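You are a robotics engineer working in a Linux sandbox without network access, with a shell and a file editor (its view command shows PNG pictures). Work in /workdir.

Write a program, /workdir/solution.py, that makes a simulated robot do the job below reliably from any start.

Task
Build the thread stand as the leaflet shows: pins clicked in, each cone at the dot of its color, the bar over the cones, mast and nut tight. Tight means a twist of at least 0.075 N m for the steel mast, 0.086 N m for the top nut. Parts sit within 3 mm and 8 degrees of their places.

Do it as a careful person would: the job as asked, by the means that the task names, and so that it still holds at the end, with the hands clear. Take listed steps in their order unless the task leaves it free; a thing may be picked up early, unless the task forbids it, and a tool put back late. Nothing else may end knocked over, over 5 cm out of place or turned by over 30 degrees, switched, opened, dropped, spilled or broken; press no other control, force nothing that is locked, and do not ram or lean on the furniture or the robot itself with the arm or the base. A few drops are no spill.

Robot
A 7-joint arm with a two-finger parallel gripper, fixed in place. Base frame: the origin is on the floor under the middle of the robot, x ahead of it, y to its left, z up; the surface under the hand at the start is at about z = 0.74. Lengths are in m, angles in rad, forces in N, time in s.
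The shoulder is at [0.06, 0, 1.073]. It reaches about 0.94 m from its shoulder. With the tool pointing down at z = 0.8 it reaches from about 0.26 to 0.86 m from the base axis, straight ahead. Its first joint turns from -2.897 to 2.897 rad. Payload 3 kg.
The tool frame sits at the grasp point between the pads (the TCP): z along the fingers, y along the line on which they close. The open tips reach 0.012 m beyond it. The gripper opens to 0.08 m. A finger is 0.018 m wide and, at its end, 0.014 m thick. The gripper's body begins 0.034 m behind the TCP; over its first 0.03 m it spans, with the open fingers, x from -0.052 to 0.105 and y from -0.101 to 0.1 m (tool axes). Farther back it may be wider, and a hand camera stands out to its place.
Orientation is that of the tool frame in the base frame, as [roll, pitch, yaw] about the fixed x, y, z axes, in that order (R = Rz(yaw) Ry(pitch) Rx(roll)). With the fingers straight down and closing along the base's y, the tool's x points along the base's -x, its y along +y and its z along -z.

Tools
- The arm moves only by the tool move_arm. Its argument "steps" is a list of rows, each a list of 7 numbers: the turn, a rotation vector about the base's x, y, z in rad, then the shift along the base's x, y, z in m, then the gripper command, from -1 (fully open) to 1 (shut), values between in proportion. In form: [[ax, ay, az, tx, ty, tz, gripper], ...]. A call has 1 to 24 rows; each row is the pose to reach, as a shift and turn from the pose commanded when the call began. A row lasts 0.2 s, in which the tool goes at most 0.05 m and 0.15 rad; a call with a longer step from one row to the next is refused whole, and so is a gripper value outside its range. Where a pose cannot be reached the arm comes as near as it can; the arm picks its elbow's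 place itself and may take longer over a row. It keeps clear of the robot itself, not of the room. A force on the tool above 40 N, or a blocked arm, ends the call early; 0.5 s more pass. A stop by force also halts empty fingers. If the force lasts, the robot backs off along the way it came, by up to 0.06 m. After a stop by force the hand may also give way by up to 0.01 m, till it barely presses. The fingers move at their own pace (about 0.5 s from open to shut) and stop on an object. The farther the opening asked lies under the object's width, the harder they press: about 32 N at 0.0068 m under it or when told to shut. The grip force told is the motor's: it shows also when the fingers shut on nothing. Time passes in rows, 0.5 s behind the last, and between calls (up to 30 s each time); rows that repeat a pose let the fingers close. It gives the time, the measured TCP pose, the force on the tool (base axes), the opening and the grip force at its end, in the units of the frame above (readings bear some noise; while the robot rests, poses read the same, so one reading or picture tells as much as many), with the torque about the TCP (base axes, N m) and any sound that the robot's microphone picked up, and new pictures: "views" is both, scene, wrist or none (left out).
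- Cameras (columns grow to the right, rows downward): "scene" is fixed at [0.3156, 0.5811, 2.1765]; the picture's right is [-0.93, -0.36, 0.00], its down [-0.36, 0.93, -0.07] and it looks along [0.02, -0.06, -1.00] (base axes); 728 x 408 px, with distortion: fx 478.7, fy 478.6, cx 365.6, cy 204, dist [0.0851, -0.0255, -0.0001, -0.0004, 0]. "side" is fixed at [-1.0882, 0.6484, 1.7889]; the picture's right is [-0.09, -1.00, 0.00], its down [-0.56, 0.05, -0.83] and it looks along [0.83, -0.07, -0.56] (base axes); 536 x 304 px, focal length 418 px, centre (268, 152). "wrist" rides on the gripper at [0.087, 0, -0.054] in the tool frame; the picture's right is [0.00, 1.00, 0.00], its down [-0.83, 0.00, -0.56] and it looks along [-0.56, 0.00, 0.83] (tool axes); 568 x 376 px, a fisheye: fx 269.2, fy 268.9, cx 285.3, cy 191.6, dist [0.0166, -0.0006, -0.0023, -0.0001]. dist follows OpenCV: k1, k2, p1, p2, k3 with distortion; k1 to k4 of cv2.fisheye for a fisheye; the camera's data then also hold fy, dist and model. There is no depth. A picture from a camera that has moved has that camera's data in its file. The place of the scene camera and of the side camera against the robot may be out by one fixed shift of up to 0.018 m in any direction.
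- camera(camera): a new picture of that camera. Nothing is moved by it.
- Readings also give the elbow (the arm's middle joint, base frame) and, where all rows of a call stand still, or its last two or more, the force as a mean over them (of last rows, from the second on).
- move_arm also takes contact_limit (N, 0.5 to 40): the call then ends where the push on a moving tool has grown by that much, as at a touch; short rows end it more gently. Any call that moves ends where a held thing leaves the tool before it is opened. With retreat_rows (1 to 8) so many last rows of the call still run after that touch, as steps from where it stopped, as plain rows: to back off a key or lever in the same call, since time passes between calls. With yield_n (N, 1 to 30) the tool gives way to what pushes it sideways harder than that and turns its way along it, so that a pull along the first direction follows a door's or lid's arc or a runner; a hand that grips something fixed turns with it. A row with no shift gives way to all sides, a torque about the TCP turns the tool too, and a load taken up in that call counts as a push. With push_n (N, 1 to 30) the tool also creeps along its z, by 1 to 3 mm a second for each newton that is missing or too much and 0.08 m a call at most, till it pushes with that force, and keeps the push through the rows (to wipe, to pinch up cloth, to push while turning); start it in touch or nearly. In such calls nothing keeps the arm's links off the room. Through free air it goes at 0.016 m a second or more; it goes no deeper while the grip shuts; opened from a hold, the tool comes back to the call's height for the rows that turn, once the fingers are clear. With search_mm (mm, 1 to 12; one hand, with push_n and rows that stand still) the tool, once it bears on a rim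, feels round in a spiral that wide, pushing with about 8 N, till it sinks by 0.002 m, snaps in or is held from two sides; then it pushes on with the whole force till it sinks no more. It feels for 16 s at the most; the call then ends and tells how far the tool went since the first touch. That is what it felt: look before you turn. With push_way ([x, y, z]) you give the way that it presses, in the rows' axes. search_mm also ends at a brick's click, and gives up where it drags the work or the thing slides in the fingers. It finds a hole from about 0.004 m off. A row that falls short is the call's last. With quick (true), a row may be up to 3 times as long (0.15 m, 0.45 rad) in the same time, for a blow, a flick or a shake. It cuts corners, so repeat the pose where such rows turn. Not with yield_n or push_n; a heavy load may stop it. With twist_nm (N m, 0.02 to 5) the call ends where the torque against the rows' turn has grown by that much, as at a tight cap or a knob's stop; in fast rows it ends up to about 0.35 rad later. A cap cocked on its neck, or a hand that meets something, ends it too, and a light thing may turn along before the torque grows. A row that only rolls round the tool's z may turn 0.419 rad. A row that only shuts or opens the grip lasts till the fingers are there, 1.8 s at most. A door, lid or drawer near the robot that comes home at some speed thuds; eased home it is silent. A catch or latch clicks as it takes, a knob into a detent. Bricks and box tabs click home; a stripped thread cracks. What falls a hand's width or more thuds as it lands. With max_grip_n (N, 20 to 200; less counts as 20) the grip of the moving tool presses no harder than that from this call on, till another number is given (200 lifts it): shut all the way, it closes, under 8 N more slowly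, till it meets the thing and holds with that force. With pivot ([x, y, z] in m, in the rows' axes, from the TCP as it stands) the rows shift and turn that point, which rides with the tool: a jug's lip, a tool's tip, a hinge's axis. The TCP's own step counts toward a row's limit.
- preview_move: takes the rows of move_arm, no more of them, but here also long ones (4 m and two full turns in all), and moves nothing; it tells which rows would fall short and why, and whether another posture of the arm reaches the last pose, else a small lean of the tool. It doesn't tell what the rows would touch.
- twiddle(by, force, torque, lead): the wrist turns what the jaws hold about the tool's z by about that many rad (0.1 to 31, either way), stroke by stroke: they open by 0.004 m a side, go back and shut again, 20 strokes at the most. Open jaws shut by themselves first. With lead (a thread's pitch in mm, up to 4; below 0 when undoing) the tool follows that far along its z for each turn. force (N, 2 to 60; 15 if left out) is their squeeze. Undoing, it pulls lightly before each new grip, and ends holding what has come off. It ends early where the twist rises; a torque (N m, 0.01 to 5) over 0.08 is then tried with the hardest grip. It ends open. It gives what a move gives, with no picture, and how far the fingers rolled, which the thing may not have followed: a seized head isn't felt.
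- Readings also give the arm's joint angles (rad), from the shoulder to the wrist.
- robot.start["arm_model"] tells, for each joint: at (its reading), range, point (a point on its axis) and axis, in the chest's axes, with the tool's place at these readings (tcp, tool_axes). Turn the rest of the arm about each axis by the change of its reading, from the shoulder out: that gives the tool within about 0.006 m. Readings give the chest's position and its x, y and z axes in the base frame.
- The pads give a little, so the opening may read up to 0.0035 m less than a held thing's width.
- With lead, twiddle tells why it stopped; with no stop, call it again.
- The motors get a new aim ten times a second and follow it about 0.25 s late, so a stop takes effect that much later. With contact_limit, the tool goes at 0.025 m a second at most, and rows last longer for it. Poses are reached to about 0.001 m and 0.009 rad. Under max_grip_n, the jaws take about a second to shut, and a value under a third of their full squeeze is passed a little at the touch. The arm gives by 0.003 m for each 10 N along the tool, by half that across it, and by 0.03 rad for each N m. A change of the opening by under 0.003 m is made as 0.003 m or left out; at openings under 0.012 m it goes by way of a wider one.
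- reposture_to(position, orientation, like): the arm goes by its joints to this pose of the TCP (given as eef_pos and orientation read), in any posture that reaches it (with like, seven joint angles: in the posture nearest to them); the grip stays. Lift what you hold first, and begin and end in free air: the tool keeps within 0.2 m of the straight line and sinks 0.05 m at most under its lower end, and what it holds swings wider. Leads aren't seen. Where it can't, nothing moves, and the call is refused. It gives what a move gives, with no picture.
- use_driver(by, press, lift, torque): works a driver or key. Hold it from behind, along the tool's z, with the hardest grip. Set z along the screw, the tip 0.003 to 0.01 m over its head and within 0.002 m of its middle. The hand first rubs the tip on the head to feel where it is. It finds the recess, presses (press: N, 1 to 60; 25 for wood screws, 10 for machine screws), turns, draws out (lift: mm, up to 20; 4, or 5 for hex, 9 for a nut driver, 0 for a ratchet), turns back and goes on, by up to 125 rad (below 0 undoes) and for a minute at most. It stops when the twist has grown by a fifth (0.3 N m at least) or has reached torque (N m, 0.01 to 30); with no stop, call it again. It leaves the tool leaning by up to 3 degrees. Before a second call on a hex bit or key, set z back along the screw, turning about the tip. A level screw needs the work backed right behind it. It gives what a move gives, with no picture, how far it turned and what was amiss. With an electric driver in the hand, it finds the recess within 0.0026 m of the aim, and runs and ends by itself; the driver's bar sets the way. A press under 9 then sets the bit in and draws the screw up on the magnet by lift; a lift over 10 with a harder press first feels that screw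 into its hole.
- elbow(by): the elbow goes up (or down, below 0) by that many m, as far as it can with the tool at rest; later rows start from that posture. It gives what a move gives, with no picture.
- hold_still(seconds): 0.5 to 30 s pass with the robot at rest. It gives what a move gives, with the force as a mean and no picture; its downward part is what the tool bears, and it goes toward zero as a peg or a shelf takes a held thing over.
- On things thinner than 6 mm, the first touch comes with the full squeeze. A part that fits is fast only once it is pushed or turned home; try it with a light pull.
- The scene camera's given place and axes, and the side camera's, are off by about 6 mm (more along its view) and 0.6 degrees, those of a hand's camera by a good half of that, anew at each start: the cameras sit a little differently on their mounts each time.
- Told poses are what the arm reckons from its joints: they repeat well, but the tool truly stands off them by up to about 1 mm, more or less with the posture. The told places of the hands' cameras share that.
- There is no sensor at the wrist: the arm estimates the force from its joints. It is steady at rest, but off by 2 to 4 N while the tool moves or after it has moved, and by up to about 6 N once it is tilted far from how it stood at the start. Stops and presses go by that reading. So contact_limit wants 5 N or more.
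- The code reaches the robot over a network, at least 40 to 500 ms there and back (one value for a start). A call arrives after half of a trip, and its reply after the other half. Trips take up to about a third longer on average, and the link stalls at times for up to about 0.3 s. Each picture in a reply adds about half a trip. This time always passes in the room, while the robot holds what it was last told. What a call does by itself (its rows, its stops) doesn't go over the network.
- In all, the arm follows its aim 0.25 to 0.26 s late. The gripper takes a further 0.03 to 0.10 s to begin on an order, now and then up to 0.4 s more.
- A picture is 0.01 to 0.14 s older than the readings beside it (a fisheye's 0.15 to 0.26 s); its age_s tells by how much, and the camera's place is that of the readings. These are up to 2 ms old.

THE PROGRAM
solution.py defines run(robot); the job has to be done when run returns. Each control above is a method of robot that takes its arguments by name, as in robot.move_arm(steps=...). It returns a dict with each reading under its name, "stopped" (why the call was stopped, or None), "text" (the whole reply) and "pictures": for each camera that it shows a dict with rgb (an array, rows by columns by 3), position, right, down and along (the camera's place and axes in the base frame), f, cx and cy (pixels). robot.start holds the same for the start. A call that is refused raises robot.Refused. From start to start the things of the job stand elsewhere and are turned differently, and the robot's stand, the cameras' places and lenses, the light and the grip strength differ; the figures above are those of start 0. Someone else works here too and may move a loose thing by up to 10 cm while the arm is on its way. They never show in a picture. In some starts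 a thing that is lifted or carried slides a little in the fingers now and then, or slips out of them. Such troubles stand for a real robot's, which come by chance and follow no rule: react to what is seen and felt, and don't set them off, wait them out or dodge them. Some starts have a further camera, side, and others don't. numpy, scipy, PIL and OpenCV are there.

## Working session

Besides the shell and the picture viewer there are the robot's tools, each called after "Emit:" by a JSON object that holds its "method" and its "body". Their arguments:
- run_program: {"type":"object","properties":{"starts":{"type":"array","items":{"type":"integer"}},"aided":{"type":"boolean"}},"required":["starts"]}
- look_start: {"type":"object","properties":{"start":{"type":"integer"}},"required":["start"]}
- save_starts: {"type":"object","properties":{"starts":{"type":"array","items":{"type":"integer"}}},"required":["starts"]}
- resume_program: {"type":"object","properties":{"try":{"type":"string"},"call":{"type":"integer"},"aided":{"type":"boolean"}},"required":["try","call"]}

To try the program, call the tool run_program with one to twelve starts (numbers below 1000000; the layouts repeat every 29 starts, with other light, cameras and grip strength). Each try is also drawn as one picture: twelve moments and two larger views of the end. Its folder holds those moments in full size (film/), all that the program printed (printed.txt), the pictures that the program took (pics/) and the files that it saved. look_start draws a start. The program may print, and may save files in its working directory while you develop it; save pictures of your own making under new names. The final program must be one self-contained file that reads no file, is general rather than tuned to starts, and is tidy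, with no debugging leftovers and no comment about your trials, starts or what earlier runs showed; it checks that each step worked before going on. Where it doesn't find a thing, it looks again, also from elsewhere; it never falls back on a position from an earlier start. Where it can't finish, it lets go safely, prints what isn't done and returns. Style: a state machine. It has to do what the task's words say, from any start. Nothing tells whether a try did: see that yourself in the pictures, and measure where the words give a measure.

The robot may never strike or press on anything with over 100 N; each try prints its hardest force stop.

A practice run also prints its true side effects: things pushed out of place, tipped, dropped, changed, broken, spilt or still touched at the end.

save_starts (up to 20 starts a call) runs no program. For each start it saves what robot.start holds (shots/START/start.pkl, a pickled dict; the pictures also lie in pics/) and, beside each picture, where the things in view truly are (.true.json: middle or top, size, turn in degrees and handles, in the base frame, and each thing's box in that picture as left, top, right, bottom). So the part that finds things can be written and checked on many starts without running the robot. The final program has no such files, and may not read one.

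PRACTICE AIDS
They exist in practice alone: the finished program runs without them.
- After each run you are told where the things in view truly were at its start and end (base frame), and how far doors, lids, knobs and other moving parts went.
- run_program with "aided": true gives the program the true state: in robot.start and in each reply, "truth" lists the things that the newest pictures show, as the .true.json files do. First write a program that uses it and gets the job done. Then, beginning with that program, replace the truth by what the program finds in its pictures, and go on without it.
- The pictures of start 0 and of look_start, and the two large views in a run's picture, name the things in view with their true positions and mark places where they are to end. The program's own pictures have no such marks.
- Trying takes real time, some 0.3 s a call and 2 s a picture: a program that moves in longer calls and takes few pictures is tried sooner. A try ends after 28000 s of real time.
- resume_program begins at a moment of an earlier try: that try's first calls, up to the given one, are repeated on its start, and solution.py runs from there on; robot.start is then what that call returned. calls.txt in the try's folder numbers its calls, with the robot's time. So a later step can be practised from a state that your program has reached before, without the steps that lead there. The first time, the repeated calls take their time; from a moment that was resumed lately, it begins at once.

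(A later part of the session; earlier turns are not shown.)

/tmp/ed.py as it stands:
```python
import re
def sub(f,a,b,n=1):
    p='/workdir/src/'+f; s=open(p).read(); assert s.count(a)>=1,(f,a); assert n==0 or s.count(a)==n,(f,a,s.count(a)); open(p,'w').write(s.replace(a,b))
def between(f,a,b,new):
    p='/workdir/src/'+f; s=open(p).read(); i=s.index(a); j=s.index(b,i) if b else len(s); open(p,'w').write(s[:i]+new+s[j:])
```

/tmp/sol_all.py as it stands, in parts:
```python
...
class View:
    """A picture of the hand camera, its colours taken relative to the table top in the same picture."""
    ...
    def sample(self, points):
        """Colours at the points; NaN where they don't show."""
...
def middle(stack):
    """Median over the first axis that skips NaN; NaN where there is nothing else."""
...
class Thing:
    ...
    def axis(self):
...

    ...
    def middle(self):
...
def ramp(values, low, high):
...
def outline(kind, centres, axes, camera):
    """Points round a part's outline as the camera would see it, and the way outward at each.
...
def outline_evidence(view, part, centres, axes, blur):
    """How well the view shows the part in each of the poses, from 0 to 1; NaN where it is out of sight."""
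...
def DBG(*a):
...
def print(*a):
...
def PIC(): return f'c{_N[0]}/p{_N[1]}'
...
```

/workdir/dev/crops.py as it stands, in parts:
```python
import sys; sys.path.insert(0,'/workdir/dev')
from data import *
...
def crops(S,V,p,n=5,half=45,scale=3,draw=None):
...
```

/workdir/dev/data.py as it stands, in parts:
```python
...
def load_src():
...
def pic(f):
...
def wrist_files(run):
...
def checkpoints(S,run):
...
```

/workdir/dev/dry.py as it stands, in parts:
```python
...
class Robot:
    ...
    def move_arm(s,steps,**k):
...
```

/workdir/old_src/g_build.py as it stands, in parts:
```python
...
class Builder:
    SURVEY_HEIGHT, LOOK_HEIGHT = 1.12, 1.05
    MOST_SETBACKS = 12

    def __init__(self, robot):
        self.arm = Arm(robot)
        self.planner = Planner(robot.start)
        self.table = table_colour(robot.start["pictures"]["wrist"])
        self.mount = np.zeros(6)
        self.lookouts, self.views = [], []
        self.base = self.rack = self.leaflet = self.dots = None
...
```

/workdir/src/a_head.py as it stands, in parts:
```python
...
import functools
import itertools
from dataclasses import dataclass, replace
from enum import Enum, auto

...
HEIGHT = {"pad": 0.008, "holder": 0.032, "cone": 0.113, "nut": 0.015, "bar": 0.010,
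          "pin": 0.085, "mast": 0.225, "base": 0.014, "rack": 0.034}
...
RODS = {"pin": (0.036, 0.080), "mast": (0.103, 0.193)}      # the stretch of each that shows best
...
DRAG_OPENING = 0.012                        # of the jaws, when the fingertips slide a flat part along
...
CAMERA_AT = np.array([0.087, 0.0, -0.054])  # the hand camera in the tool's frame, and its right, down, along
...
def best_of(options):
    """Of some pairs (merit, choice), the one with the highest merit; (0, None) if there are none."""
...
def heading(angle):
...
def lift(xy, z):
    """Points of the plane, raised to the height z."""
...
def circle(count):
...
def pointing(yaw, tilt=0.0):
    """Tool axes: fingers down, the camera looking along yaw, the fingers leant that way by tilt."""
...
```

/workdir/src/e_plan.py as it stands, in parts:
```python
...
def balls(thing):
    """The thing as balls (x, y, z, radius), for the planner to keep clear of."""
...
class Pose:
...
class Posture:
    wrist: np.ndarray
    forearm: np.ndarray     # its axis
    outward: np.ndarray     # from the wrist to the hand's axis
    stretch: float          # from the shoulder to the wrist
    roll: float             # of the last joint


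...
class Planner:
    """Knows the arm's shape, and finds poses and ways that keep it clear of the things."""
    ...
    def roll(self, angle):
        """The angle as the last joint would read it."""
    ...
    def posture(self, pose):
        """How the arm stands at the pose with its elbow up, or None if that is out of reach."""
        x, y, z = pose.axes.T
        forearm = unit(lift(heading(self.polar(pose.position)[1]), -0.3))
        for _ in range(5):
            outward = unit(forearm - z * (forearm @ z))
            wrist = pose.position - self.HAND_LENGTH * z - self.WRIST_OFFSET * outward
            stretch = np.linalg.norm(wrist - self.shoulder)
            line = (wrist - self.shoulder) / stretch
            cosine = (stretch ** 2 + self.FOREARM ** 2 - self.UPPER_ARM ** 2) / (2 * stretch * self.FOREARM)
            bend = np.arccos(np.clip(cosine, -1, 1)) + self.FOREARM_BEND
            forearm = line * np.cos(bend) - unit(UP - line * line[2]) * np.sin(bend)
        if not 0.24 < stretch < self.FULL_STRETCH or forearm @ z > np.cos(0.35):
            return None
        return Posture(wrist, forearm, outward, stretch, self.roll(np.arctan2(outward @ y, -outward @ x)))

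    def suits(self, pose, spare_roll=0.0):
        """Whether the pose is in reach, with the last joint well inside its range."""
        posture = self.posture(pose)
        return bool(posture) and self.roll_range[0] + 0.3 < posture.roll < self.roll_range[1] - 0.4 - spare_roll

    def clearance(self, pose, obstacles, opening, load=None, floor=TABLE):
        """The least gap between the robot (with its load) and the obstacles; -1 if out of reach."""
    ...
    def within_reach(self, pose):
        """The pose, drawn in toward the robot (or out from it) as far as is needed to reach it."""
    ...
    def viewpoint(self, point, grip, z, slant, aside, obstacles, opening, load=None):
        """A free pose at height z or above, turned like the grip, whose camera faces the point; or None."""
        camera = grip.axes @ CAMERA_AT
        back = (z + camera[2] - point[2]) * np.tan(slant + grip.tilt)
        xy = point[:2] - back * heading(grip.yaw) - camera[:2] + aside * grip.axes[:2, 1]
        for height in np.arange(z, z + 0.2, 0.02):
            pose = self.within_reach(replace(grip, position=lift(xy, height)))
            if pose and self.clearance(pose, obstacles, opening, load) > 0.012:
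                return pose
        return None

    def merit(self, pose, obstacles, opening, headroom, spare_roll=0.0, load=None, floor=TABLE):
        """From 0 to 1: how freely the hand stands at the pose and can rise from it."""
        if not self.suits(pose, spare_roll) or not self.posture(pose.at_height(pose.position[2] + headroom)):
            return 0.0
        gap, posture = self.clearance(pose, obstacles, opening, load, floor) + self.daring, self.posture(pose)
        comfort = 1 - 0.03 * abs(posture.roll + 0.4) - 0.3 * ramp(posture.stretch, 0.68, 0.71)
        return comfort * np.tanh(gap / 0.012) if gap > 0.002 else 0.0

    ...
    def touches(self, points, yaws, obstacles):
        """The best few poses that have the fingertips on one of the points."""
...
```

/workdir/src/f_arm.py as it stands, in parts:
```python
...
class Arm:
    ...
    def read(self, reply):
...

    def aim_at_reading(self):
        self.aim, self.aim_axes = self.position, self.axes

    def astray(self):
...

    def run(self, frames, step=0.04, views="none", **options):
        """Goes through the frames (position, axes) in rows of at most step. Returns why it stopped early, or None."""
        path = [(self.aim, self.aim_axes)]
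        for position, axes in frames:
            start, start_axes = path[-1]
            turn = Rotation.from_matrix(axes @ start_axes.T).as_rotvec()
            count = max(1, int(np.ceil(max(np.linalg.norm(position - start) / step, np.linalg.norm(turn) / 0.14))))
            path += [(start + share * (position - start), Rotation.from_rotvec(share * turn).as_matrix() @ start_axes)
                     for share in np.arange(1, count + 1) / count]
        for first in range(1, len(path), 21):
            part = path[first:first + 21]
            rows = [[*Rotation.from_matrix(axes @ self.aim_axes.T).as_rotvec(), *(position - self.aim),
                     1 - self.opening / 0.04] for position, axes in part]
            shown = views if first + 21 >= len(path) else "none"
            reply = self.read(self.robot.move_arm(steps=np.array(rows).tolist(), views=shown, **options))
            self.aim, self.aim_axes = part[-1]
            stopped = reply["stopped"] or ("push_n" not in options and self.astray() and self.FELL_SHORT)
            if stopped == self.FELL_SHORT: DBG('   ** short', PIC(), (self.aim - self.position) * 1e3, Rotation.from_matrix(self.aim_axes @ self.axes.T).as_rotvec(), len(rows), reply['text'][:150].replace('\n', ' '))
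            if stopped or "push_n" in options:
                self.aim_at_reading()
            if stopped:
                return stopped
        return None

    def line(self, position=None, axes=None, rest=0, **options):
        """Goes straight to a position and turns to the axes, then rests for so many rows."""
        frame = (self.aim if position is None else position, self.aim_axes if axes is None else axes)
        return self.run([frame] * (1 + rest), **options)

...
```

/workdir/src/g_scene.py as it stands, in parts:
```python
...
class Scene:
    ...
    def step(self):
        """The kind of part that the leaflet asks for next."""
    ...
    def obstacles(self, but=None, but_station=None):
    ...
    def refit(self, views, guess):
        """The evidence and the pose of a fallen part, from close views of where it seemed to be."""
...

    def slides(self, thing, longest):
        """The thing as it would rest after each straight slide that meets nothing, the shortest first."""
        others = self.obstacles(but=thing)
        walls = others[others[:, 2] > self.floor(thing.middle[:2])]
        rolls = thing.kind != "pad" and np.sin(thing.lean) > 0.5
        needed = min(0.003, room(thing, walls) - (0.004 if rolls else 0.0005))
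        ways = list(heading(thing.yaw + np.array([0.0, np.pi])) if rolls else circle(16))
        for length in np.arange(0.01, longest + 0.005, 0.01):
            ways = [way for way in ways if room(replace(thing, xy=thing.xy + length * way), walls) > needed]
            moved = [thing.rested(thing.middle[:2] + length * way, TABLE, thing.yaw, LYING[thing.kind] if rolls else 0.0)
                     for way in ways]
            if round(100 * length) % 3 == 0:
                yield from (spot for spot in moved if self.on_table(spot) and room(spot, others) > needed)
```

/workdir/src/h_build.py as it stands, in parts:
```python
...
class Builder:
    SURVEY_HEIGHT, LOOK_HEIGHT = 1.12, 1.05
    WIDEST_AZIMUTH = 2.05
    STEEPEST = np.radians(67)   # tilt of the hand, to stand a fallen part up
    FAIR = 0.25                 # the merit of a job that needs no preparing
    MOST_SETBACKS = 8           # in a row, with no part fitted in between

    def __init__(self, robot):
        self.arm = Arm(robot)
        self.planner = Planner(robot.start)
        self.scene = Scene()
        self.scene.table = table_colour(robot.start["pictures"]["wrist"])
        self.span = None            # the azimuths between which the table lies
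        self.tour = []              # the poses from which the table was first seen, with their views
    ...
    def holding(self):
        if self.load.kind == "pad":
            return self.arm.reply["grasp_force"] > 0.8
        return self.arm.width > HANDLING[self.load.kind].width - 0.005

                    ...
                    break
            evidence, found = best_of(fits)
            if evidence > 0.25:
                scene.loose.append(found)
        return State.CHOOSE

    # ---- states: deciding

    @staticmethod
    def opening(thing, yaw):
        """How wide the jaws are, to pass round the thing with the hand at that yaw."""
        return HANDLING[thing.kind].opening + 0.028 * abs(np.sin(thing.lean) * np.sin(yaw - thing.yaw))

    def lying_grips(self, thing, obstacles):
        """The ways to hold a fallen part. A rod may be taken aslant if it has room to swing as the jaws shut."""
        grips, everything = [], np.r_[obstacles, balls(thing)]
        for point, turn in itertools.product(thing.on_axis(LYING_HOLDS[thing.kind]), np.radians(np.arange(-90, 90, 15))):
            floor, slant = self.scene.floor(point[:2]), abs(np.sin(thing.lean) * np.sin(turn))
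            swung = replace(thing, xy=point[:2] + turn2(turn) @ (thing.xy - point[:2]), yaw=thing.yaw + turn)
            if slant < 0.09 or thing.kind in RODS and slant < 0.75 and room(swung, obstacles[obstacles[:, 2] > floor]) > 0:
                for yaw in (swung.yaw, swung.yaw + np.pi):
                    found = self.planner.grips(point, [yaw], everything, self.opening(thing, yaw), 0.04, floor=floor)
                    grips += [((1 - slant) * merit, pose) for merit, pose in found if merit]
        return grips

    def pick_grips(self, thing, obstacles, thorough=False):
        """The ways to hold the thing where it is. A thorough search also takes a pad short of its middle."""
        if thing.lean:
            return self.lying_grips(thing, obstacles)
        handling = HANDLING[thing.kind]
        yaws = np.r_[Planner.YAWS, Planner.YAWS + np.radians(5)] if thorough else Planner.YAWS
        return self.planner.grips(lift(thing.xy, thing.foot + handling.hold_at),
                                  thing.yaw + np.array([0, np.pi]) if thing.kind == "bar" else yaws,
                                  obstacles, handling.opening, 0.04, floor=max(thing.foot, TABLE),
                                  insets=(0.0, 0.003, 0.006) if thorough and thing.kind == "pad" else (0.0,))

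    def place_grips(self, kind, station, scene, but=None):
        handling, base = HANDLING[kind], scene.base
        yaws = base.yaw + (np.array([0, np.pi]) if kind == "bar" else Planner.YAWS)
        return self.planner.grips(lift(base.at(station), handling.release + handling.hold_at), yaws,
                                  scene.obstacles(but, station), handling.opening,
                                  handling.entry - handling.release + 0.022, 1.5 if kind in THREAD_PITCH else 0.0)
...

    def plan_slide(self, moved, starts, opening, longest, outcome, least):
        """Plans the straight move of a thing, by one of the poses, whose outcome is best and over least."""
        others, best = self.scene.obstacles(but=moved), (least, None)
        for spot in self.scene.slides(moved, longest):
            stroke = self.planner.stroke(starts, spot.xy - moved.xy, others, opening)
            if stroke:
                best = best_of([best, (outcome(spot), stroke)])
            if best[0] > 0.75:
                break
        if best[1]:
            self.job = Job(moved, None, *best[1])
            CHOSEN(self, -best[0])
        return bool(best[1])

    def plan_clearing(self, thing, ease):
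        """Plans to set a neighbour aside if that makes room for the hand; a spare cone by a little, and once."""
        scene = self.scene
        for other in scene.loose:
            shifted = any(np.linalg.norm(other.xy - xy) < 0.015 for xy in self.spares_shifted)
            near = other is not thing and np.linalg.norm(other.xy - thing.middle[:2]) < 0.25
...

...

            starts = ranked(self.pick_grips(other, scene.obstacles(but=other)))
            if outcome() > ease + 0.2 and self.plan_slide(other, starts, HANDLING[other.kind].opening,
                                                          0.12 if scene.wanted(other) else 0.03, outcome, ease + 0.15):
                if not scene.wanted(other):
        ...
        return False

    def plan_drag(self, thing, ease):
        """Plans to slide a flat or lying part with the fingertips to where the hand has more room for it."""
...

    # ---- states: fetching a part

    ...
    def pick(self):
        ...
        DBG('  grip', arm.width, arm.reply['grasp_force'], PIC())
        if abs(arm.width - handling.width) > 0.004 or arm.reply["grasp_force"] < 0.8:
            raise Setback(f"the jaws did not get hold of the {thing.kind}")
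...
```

View /workdir/v/a.png

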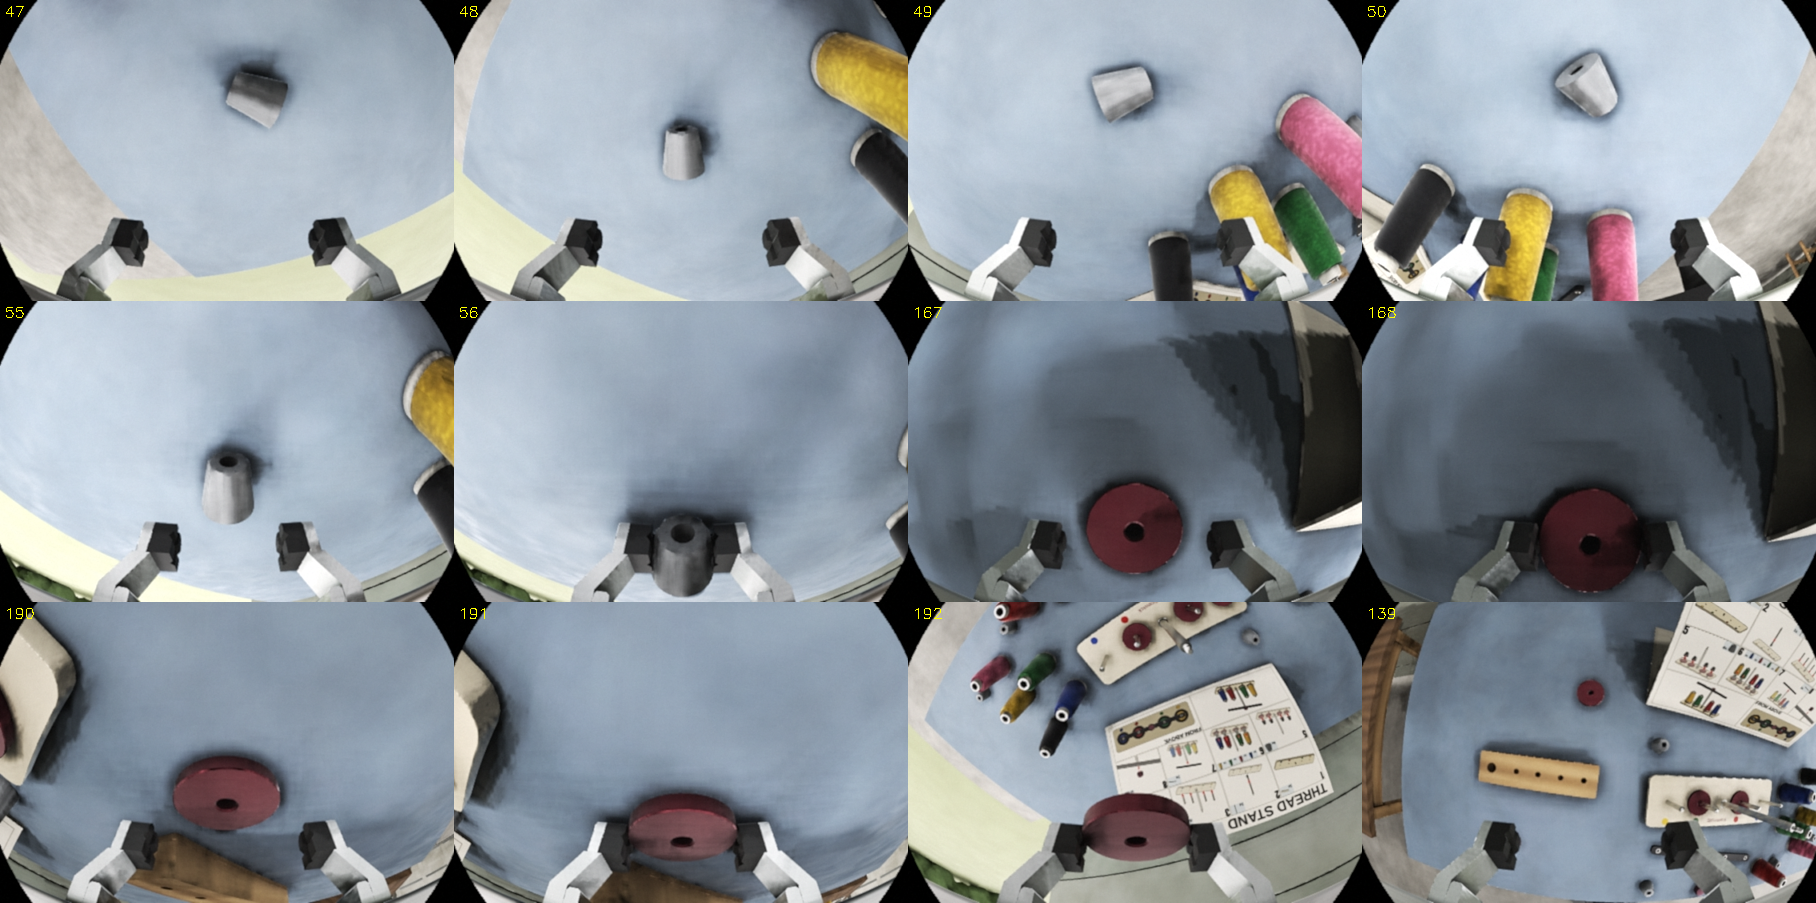

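```bash
cd /workdir && cat > /tmp/e8.py <<'EOF'
import sys; sys.path.insert(0,'/workdir/dev')
from ed import *
H='h_build.py'; G='g_scene.py'; E='e_plan.py'; A='f_arm.py'
sub('a_head.py','import itertools\n','import itertools\nimport re\n')
between(A,'    def run(self, frames','    def line(self','''    def spaced(self, frames, step):
        """The way from the present aim through the frames (position, axes), in rows of at most step."""
        path = [(self.aim, self.aim_axes)]
        for position, axes in frames:
            start, start_axes = path[-1]
            turn = Rotation.from_matrix(axes @ start_axes.T).as_rotvec()
            count = max(1, int(np.ceil(max(np.linalg.norm(position - start) / step, np.linalg.norm(turn) / 0.14))))
            path += [(start + share * (position - start), Rotation.from_rotvec(share * turn).as_matrix() @ start_axes)
                     for share in np.arange(1, count + 1) / count]
        return path[1:]

    def run(self, frames, step=0.04, views="none", **options):
        """Goes through the frames. Returns why it stopped early, or None.

        The robot at times takes softly held felt for lost; the move goes on as long as the jaws still feel it.
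        """
        path, stopped = self.spaced(frames, step), None
        for _ in range(60):
            part, path = path[:21], path[21:]
            rows = [[*Rotation.from_matrix(axes @ self.aim_axes.T).as_rotvec(), *(position - self.aim),
                     1 - self.opening / 0.04] for position, axes in part]
            reply = self.read(self.robot.move_arm(steps=np.array(rows).tolist(), views="none" if path else views, **options))
            self.aim, self.aim_axes = part[-1]
            stopped = reply["stopped"] or ("push_n" not in options and self.astray() and self.FELL_SHORT) or None
            if stopped == self.FELL_SHORT: DBG('   ** short', PIC(), (self.aim - self.position) * 1e3, Rotation.from_matrix(self.aim_axes @ self.axes.T).as_rotvec(), len(rows), reply['text'][:150].replace('\\n', ' '))
            if stopped or "push_n" in options:
                self.aim_at_reading()
            lost_in_row = re.search(r"row (\\d+).*left the tool", stopped or "")
            if lost_in_row and self.opening > 0 and self.feels_grip():
                path = self.spaced(part[min(int(lost_in_row[1]), len(part)) - 1:] + path, step)
            elif stopped or not path:
                break
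        return stopped

''')
sub(A,'''    def aim_at_reading(self):''','''    def feels_grip(self):
        return self.reply["grasp_force"] > 0.8

    def aim_at_reading(self):''')
sub(H,'return self.arm.reply["grasp_force"] > 0.8','return self.arm.feels_grip()')
sub(H,'or arm.reply["grasp_force"] < 0.8:','or not arm.feels_grip():')
sub(E,'''    roll: float             # of the last joint
''','''    bend: float             # between the forearm and the hand
    roll: float             # of the last joint
''')
sub(E,'''        if not 0.24 < stretch < self.FULL_STRETCH or forearm @ z > np.cos(0.35):
            return None
        return Posture(wrist, forearm, outward, stretch, self.roll(np.arctan2(outward @ y, -outward @ x)))
''','''        if not 0.24 < stretch < self.FULL_STRETCH or forearm @ z > np.cos(0.24):
            return None
        return Posture(wrist, forearm, outward, stretch, np.arccos(forearm @ z),
                       self.roll(np.arctan2(outward @ y, -outward @ x)))
''')
sub(E,'''        """Whether the pose is in reach, with the last joint well inside its range."""
        posture = self.posture(pose)
        return bool(posture) and self.roll_range[0] + 0.3 < posture.roll < self.roll_range[1] - 0.4 - spare_roll
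''','''        """Whether the pose is in reach, with the wrist's joints well inside their ranges."""
        posture, (least, most) = self.posture(pose), self.roll_range
        return bool(posture) and posture.bend > 0.34 and least + 0.3 < posture.roll < most - 0.4 - spare_roll
''')
sub(E,'''        comfort = 1 - 0.03 * abs(posture.roll + 0.4) - 0.3 * ramp(posture.stretch, 0.68, 0.71)
''','''        comfort = (1 - 0.03 * abs(posture.roll + 0.4) - 0.3 * ramp(posture.stretch, 0.68, 0.71)
                   - 0.15 * ramp(posture.bend, 0.45, 0.34))
''')
between(E,'''        camera = grip.axes @ CAMERA_AT
        back =''','    def merit','''        for tilt in (grip.tilt, 0.0):
            axes = pointing(grip.yaw, tilt)
            camera = axes @ CAMERA_AT
            back = (z + camera[2] - point[2]) * np.tan(slant + tilt)
            xy = point[:2] - back * heading(grip.yaw) - camera[:2] + aside * axes[:2, 1]
            for height in np.arange(z, z + 0.2, 0.02):
                pose = self.within_reach(Pose(lift(xy, height), grip.yaw, tilt))
                if pose and self.clearance(pose, obstacles, opening, load) > 0.012:
                    return pose
        return None

''')
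sub(G,'def slides(self, thing, longest):','def slides(self, thing, ways, longest):')
sub(G,'''        ways = list(heading(thing.yaw + np.array([0.0, np.pi])) if rolls else circle(16))
''','')
sub(H,'def plan_slide(self, moved, starts, opening, longest, outcome, least):','def plan_slide(self, moved, starts, opening, ways, longest, outcome, least):')
sub(H,'self.scene.slides(moved, longest)','self.scene.slides(moved, ways, longest)')
sub(H,'''HANDLING[other.kind].opening,
                                                          0.12 if''','''HANDLING[other.kind].opening, circle(16),
                                                          0.12 if''')
between(H,'    def plan_drag','    # ---- states: fetching','''    @staticmethod
    def drags(thing):
        """Where the fingertips could press on the thing, and the ways they could then move it."""
        if thing.lean:
            *centre, radius = balls(thing)[len(balls(thing)) // 2]
            crest = lift([centre[:2]], min(centre[2] + radius, thing.top))
            if thing.kind == "pad" or np.sin(thing.lean) < 0.5:
                return [(crest, circle(16))]
            along, across = (heading(thing.yaw + turn + np.array([0.0, np.pi])) for turn in (0.0, np.pi / 2))
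            rolls = [(crest - radius * lift(0.5 * way, 0.13), [way]) for way in across if thing.kind not in RODS]
            return [(crest, along)] + rolls
        if thing.kind == "pad":
            return [(lift(thing.xy + reach * circle(8), thing.top), circle(16)) for reach in (0.008, 0.016)]
        return [(lift([thing.xy], thing.top), circle(16))] if thing.kind in ("bar", "nut") else []

    def plan_drag(self, thing, ease):
        """Plans to slide or roll a part with the fingertips to where the hand has more room for it."""
        def outcome(spot):
            return best_of(self.pick_grips(spot, others))[0]

        others, longest = self.scene.obstacles(but=thing), 0.24 if thing.lean else 0.12
        yaws = thing.yaw + (np.array([-np.pi, np.pi]) / 2 if thing.kind in RODS else Planner.YAWS)
        return any(self.plan_slide(thing, self.planner.touches(points, yaws, others), DRAG_OPENING, ways, longest,
                                   outcome, ease + 0.2) for points, ways in self.drags(thing))

''')
sub(H,'MOST_SETBACKS = 8 ','MOST_SETBACKS = 12')
EOF
python3 /tmp/e8.py; cat > dev/close.py <<'EOF'
# usage: close.py RUN CALL : redo the refit that ended at that call's CHOOSE checkpoint, with overlays. extra args: picture indices
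import sys,time,re; sys.path.insert(0,'/workdir/dev')
from crops import *
S=load_src(); run=sys.argv[1]
C=[c for c in checkpoints(S,run) if c[0]<=int(sys.argv[2]) and c[1]=='CHOOSE'][-1]; sc=C[2].scene; F=wrist_files(run)
t=[t for t in sc.loose if t.origin][-1]; sc.loose.remove(t)
idx=[int(a) for a in sys.argv[3:]] or range(C[3]-3,C[3]+1)
V=[S.View(pic(F[i]),sc.mount,sc.table,0.08) for i in idx]
e,n=sc.refit(V,t); rows=[]
for p in (t,n):
    print([round(float(S.outline_evidence(v,p,p.middle[None],p.axis[None],0)[0]),2) for v in V],[v.sample(p.middle[None])[0].round(2).tolist() for v in V])
    half=int(np.clip(S.HEIGHT[p.kind]*1400,55,180))
    rows.append(crops(S,V,p.middle,4,half,max(1,180//half),draw=lambda v:S.outline(p.kind,p.middle[None],p.axis[None],v.position)[0]))
cv2.imwrite('v/a.png',np.vstack(rows))
EOF
python3 dev/close.py 036_start13 97 47 48 49 50
```

```text
  refit 0.2923 ([0.8524, 0.0223, 0.7556], ([-174.6 ,   84.39]))
[0.12, 0.35, 0.36, 0.31] [[-0.5299999713897705, 0.1599999964237213, 0.07999999821186066], [0.1599999964237213, 0.17000000178813934, 0.09000000357627869], [0.23000000417232513, 0.17000000178813934, 0.09000000357627869], [0.10999999940395355, 0.1599999964237213, 0.09000000357627869]]
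[0.17, 0.39, 0.35, 0.26] [[-0.5400000214576721, 0.1599999964237213, 0.07999999821186066], [0.1599999964237213, 0.17000000178813934, 0.09000000357627869], [0.23999999463558197, 0.17000000178813934, 0.07999999821186066], [0.10999999940395355, 0.1599999964237213, 0.09000000357627869]]
```

View /workdir/v/a.png

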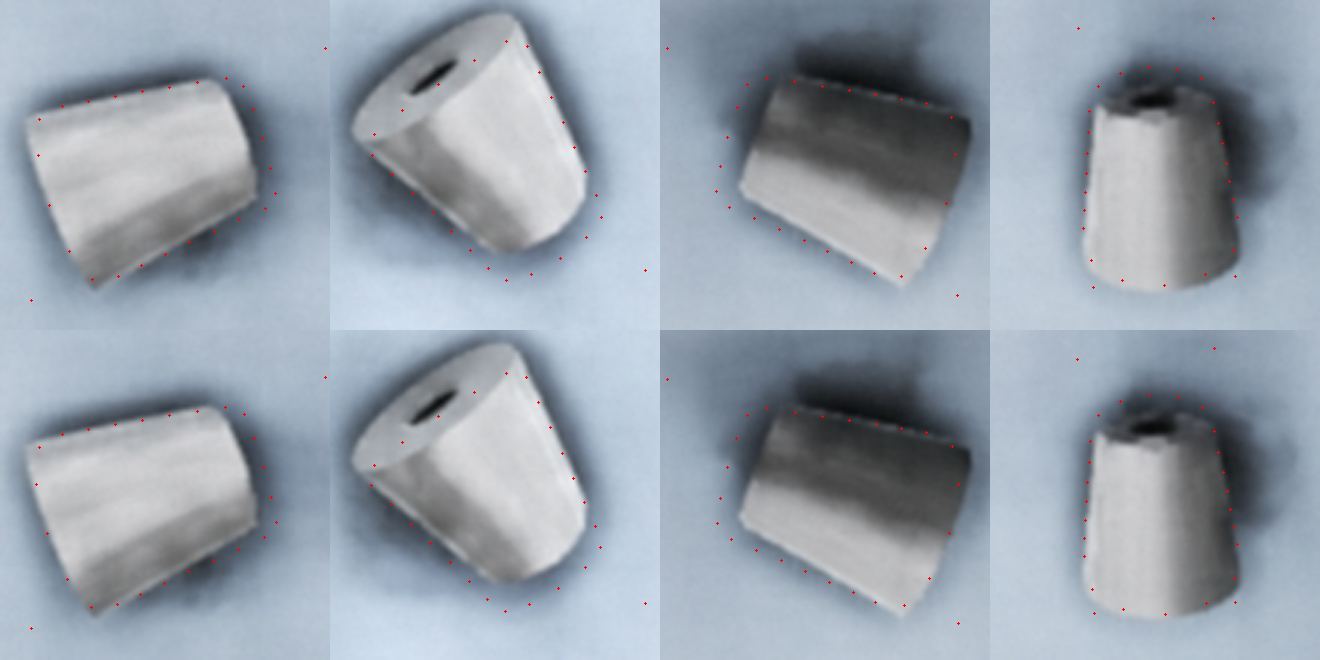

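```bash
cd /workdir && ls && wc -l src/*.py && cat dev/build.sh && ls runs 2>/dev/null | tail -20; ls
```

```text
dev
old_src
pics
runs
shots
solution.py
src
src_ctx6
start0
tab.py
tab2.py
v
   132 src/a_head.py
   102 src/b_view.py
   174 src/c_find.py
   211 src/d_measure.py
   117 src/d_seek.py
   343 src/e_plan.py
   160 src/f_arm.py
   311 src/g_scene.py
   834 src/h_build.py
   120 src/z_debug.py
  2504 total
#!/bin/bash
cd /workdir; cat src/[a-z]_*.py > solution.py; python3 -c "import ast;ast.parse(open('solution.py').read())" && wc -l solution.py
027_start5
028_start2
029_start2
030_start11
031_start0
031_start11
031_start13
031_start2
031_start5
032_start10
032_start14
032_start15
033_start10
034_start14
035_start16
035_start20
035_start21
035_start22
036_start13
036_start5
dev
old_src
pics
runs
shots
solution.py
src
src_ctx6
start0
tab.py
tab2.py
v
```

```bash
cd /workdir && cat src/a_head.py src/b_view.py
```

```text
"""Builds the thread stand: mast, pins, felt pads, cone holders, cones, guide bar, top nut.

The hand camera maps the table and is calibrated on the holes and dots of the base plate. A state
machine then takes the parts one by one: it looks again, plans a grip that is free of collisions,
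carries the part over, fits it by feel, and checks the result before it goes on.
"""
import copy
import functools
import itertools
import re
from dataclasses import dataclass, replace
from enum import Enum, auto

import cv2
import numpy as np
from scipy.optimize import least_squares
from scipy.spatial import KDTree
from scipy.spatial.transform import Rotation

# ---------------------------------------------------------------- the kit (m)

TABLE = 0.740
PLATE = TABLE + 0.014                       # top of the base plate
RACK = TABLE + 0.034                        # top of the rack that holds the pins and the mast
IN_RACK = TABLE + 0.006                     # the floor of its holes
SIZE = {"base": (0.330, 0.104), "rack": (0.226, 0.056), "bar": (0.280, 0.018)}
STATIONS = (-0.125, -0.055, 0.055, 0.125)   # pin holes and bar eyelets, along the row
DOT_OFFSET = -0.040                         # the colour dots lie beside the holes
RACK_PINS = (-0.089, -0.047, -0.005, 0.037)
RACK_MAST = 0.089
LEAFLET_SIZE = (0.42, 0.30)
LEAFLET_LEAN = np.radians(30)

HEIGHT = {"pad": 0.008, "holder": 0.032, "cone": 0.113, "nut": 0.015, "bar": 0.010,
          "pin": 0.085, "mast": 0.225, "base": 0.014, "rack": 0.034}
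RADIUS = {"pad": 0.027, "holder": 0.016, "cone": 0.0255, "nut": 0.0135,
          "pin": 0.0045, "mast": 0.006}
PROFILE = {     # heights over the underside, and the radii there
    "pin": ((0.0, 0.0099, 0.0101, 0.085), (0.0035, 0.0035, 0.0045, 0.0045)),
    "mast": ((0.0, 0.0199, 0.0201, 0.2049, 0.2051, 0.225), (0.008, 0.008, 0.006, 0.006, 0.003, 0.003)),
    "cone": ((0.0, 0.1029, 0.1031, 0.113), (0.0255, 0.0185, 0.011, 0.011)),
    "holder": ((0.0, 0.032), (0.016, 0.011)),
    "pad": ((0.0, 0.008), (0.027, 0.027)),
    "nut": ((0.0, 0.015), (0.0135, 0.0135)),
}
LYING = {"pin": np.radians(90), "mast": np.radians(90.6), "cone": np.radians(94),   # the lean of a part on its side
         "holder": np.radians(99), "pad": np.radians(90), "nut": np.radians(90)}
RODS = {"pin": (0.036, 0.080), "mast": (0.103, 0.193)}      # the stretch of each that shows best


@dataclass(frozen=True)
class Handling:
    """How a kind of part is held and where it goes. Heights are those of its underside."""
    hold_at: float      # the grasp point, above the underside
    opening: float      # of the jaws, to pass round it
    width: float        # between the jaws when it is held
    squeeze: float      # the opening asked for, to hold it
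    entry: float        # where it first meets its pin, hole or thread
    release: float      # where it is let go
    seat: float         # where it ends


HANDLING = {
    "mast": Handling(0.1955, 0.036, 0.012, 0.0, PLATE + 0.014, PLATE, PLATE),
    "pin": Handling(0.0765, 0.026, 0.009, 0.0, PLATE, PLATE - 0.010, PLATE - 0.010),
    "pad": Handling(0.0135, 0.070, 0.048, 0.048, PLATE + 0.075, PLATE + 0.032, PLATE),
    "holder": Handling(0.024, 0.046, 0.027, 0.0, PLATE + 0.075, PLATE + 0.021, PLATE + 0.008),
    "cone": Handling(0.092, 0.056, 0.039, 0.0, PLATE + 0.075, PLATE + 0.008, PLATE + 0.008),
    "bar": Handling(0.0147, 0.036, 0.018, 0.0, PLATE + 0.225, PLATE + 0.205, PLATE + 0.205),
    "nut": Handling(0.017, 0.045, 0.027, 0.0, PLATE + 0.225, PLATE + 0.215, PLATE + 0.215),
}
ORDER = ("mast", "pin", "pad", "holder", "cone", "bar", "nut")      # the steps of the leaflet
PLACES = {kind: (0.0,) if kind in ("mast", "bar", "nut") else STATIONS for kind in ORDER}
LYING_HOLDS = {     # grasp points along a fallen part
    "mast": (0.125, 0.100, 0.145, 0.075), "pin": (0.072, 0.060, 0.045, 0.020), "cone": (0.088, 0.075),
    "holder": (0.018,), "pad": (0.004,), "nut": (0.0075,),
}
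THREAD_PITCH = {"mast": 1.25, "nut": 1.0}   # mm
THREAD_LENGTH = 0.005                       # from the first touch until it is tight
DRAG_OPENING = 0.012                        # of the jaws, when the fingertips slide a flat part along
TIGHT = 0.15                                # N m, well over what the task asks for

UP = np.array([0.0, 0.0, 1.0])
CAMERA_AT = np.array([0.087, 0.0, -0.054])  # the hand camera in the tool's frame, and its right, down, along
CAMERA_AXES = np.array([[0.0, 1.0, 0.0], [-0.83, 0.0, -0.56], [-0.56, 0.0, 0.83]])


class Setback(Exception):
    """A step did not go as planned."""


def best_of(options):
    """Of some pairs (merit, choice), the one with the highest merit; (0, None) if there are none."""
    return max(options, key=lambda option: option[0], default=(0.0, None))


def ranked(options):
    """Of some pairs (merit, choice), the choices that have any merit, the best first."""
    return [choice for merit, choice in sorted(options, key=lambda option: -option[0]) if merit > 0]


def unit(vector):
    return vector / np.linalg.norm(vector, axis=-1, keepdims=True)


def heading(angle):
    return np.stack([np.cos(angle), np.sin(angle)], -1)


def turn2(angle):
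    return np.array([[np.cos(angle), -np.sin(angle)], [np.sin(angle), np.cos(angle)]])


def wrap(angle):
    return (angle + np.pi) % (2 * np.pi) - np.pi


def lift(xy, z):
    """Points of the plane, raised to the height z."""
    xy = np.asarray(xy, float)
    return np.concatenate([xy, np.broadcast_to(z, xy.shape[:-1])[..., None]], -1)


def circle(count):
    angles = np.arange(count) * 2 * np.pi / count
    return np.stack([np.cos(angles), np.sin(angles)], -1)


def pointing(yaw, tilt=0.0):
    """Tool axes: fingers down, the camera looking along yaw, the fingers leant that way by tilt."""
    return Rotation.from_euler("ZY", [yaw, -tilt]).as_matrix() @ np.diag([-1.0, 1.0, -1.0])


# ---------------------------------------------------------------- pictures

def log_colours(picture):
    """Three logarithms for each pixel: brightness, red over blue (warmth), red over green (redness)."""
    red, green, blue = np.moveaxis(np.log(picture["rgb"].astype(np.float32) + 8), -1, 0)
    return np.dstack([(red + green + blue) / 3, red - blue, red - green])


def table_colour(picture, known=None):
    """The colour of the blue table top in this picture: the bluest large area, or the one nearest to known."""
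    upper = slice(0, int(picture["cy"] + 0.25 * picture["f"]))
    peak = picture["rgb"][upper].max(-1)
    colours = log_colours(picture)[upper][(peak > 25) & (peak < 253)]
    if known is None:
        low, high = np.percentile(colours[:, 1], [5, 20])
        return np.median(colours[(colours[:, 1] >= low) & (colours[:, 1] <= high)], 0)
    alike = colours[np.abs(colours[:, 1:] - known[1:]).max(1) < 0.06]
    return np.median(alike, 0) if len(alike) > 2000 else known


class View:
    """A picture of the hand camera, its colours taken relative to the table top in the same picture."""

    def __init__(self, picture, mount, table, gap=0.0):
        self.picture = picture
        self.gap = gap              # the free width between the fingers
        self.earlier = None         # the view from the same place before anything was touched
        self.colours = log_colours(picture) - table_colour(picture, table)
        self.remount(mount)

    def remount(self, mount):
        """Applies the calibration: shift and turn in the camera's own axes."""
        p = self.picture
        told = np.array([p["right"], p["down"], p["along"]], float)
        self.position = np.asarray(p["position"], float) + mount[:3] @ told
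        self.axes = Rotation.from_rotvec(mount[3:]).as_matrix() @ told

    def project(self, points):
        """Pixels of the points, and whether each shows clear of the fingers and the lens's rim."""
        p = self.picture
        x, y, z = np.moveaxis((points - self.position) @ self.axes.T, -1, 0)
        off_axis = np.maximum(np.hypot(x, y), 1e-9)
        angle = np.arctan2(off_axis, z)
        k, square = p["dist"], angle * angle
        scale = angle * (1 + square * (k[0] + square * (k[1] + square * (k[2] + square * k[3])))) / off_axis
        u, v = p["cx"] + p["f"] * x * scale, p["cy"] + p.get("fy", p["f"]) * y * scale
        rows, columns = self.colours.shape[:2]
        clear = (y < 0.23 * z) | ((y < 0.5 * z) & (np.abs(x) < 4 * self.gap * z))
        shows = (angle < 1.0) & clear & (u > 1) & (u < columns - 2) & (v > 1) & (v < rows - 2)
        return np.stack([u, v], -1), shows

    def redness(self):
        return cv2.GaussianBlur(self.colours[..., 2], (0, 0), 1.0)

    def sample(self, points):
        """Colours at the points; NaN where they don't show."""
        pixels, shows = self.project(points)
        grid = np.resize(pixels.astype(np.float32), (shows.size // 256 + 1, 256, 2))
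        colours = cv2.remap(self.colours, grid, None, cv2.INTER_LINEAR)
        colours = colours.reshape(-1, 3)[:shows.size].reshape(*shows.shape, 3)
        colours[~shows] = np.nan
        return colours

    def changed(self, points):
        """From 0 to 1: how much the points look different from what they did in the earlier view."""
        if not self.earlier:
            return np.ones(points.shape[:-1])
        change = (self.sample(points) - self.earlier.sample(points)) * [0.5, 1, 1]
        return ramp(np.nan_to_num(np.linalg.norm(change, axis=-1)), 0.06, 0.14)


def middle(stack):
    """Median over the first axis that skips NaN; NaN where there is nothing else."""
    ordered = np.sort(stack, 0)
    count = np.isfinite(stack).sum(0)[None]
    low = np.take_along_axis(ordered, np.maximum(count - 1, 0) // 2, 0)
    high = np.take_along_axis(ordered, np.minimum(count // 2, len(stack) - 1), 0)
    return (low[0] + high[0]) / 2


class Plan:
    """A level plane as the views show it together. What lies in the plane is sharp, the rest fades."""

    def __init__(self, views, z, cell=0.002):
        cameras = np.array([view.position[:2] for view in views])
        self.corner, self.cell = cameras.min(0) - 0.35, cell
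        columns, rows = (np.arange(0, side, cell) for side in np.ptp(cameras, axis=0) + 0.7)
        points = lift(np.dstack(np.meshgrid(columns, rows)) + self.corner, z)
        stack = []
        for view in views:
            colours = view.sample(points)
            steep = np.linalg.norm(points[..., :2] - view.position[:2], axis=-1) < 1.05 * (view.position[2] - z)
            colours[~steep] = np.nan
            stack.append(colours)
        colours = middle(np.array(stack))
        self.seen = np.isfinite(colours[..., 0])
        self.colours = np.nan_to_num(colours)

    def place(self, column, row):
        return self.corner + self.cell * np.array([column, row], float)
```

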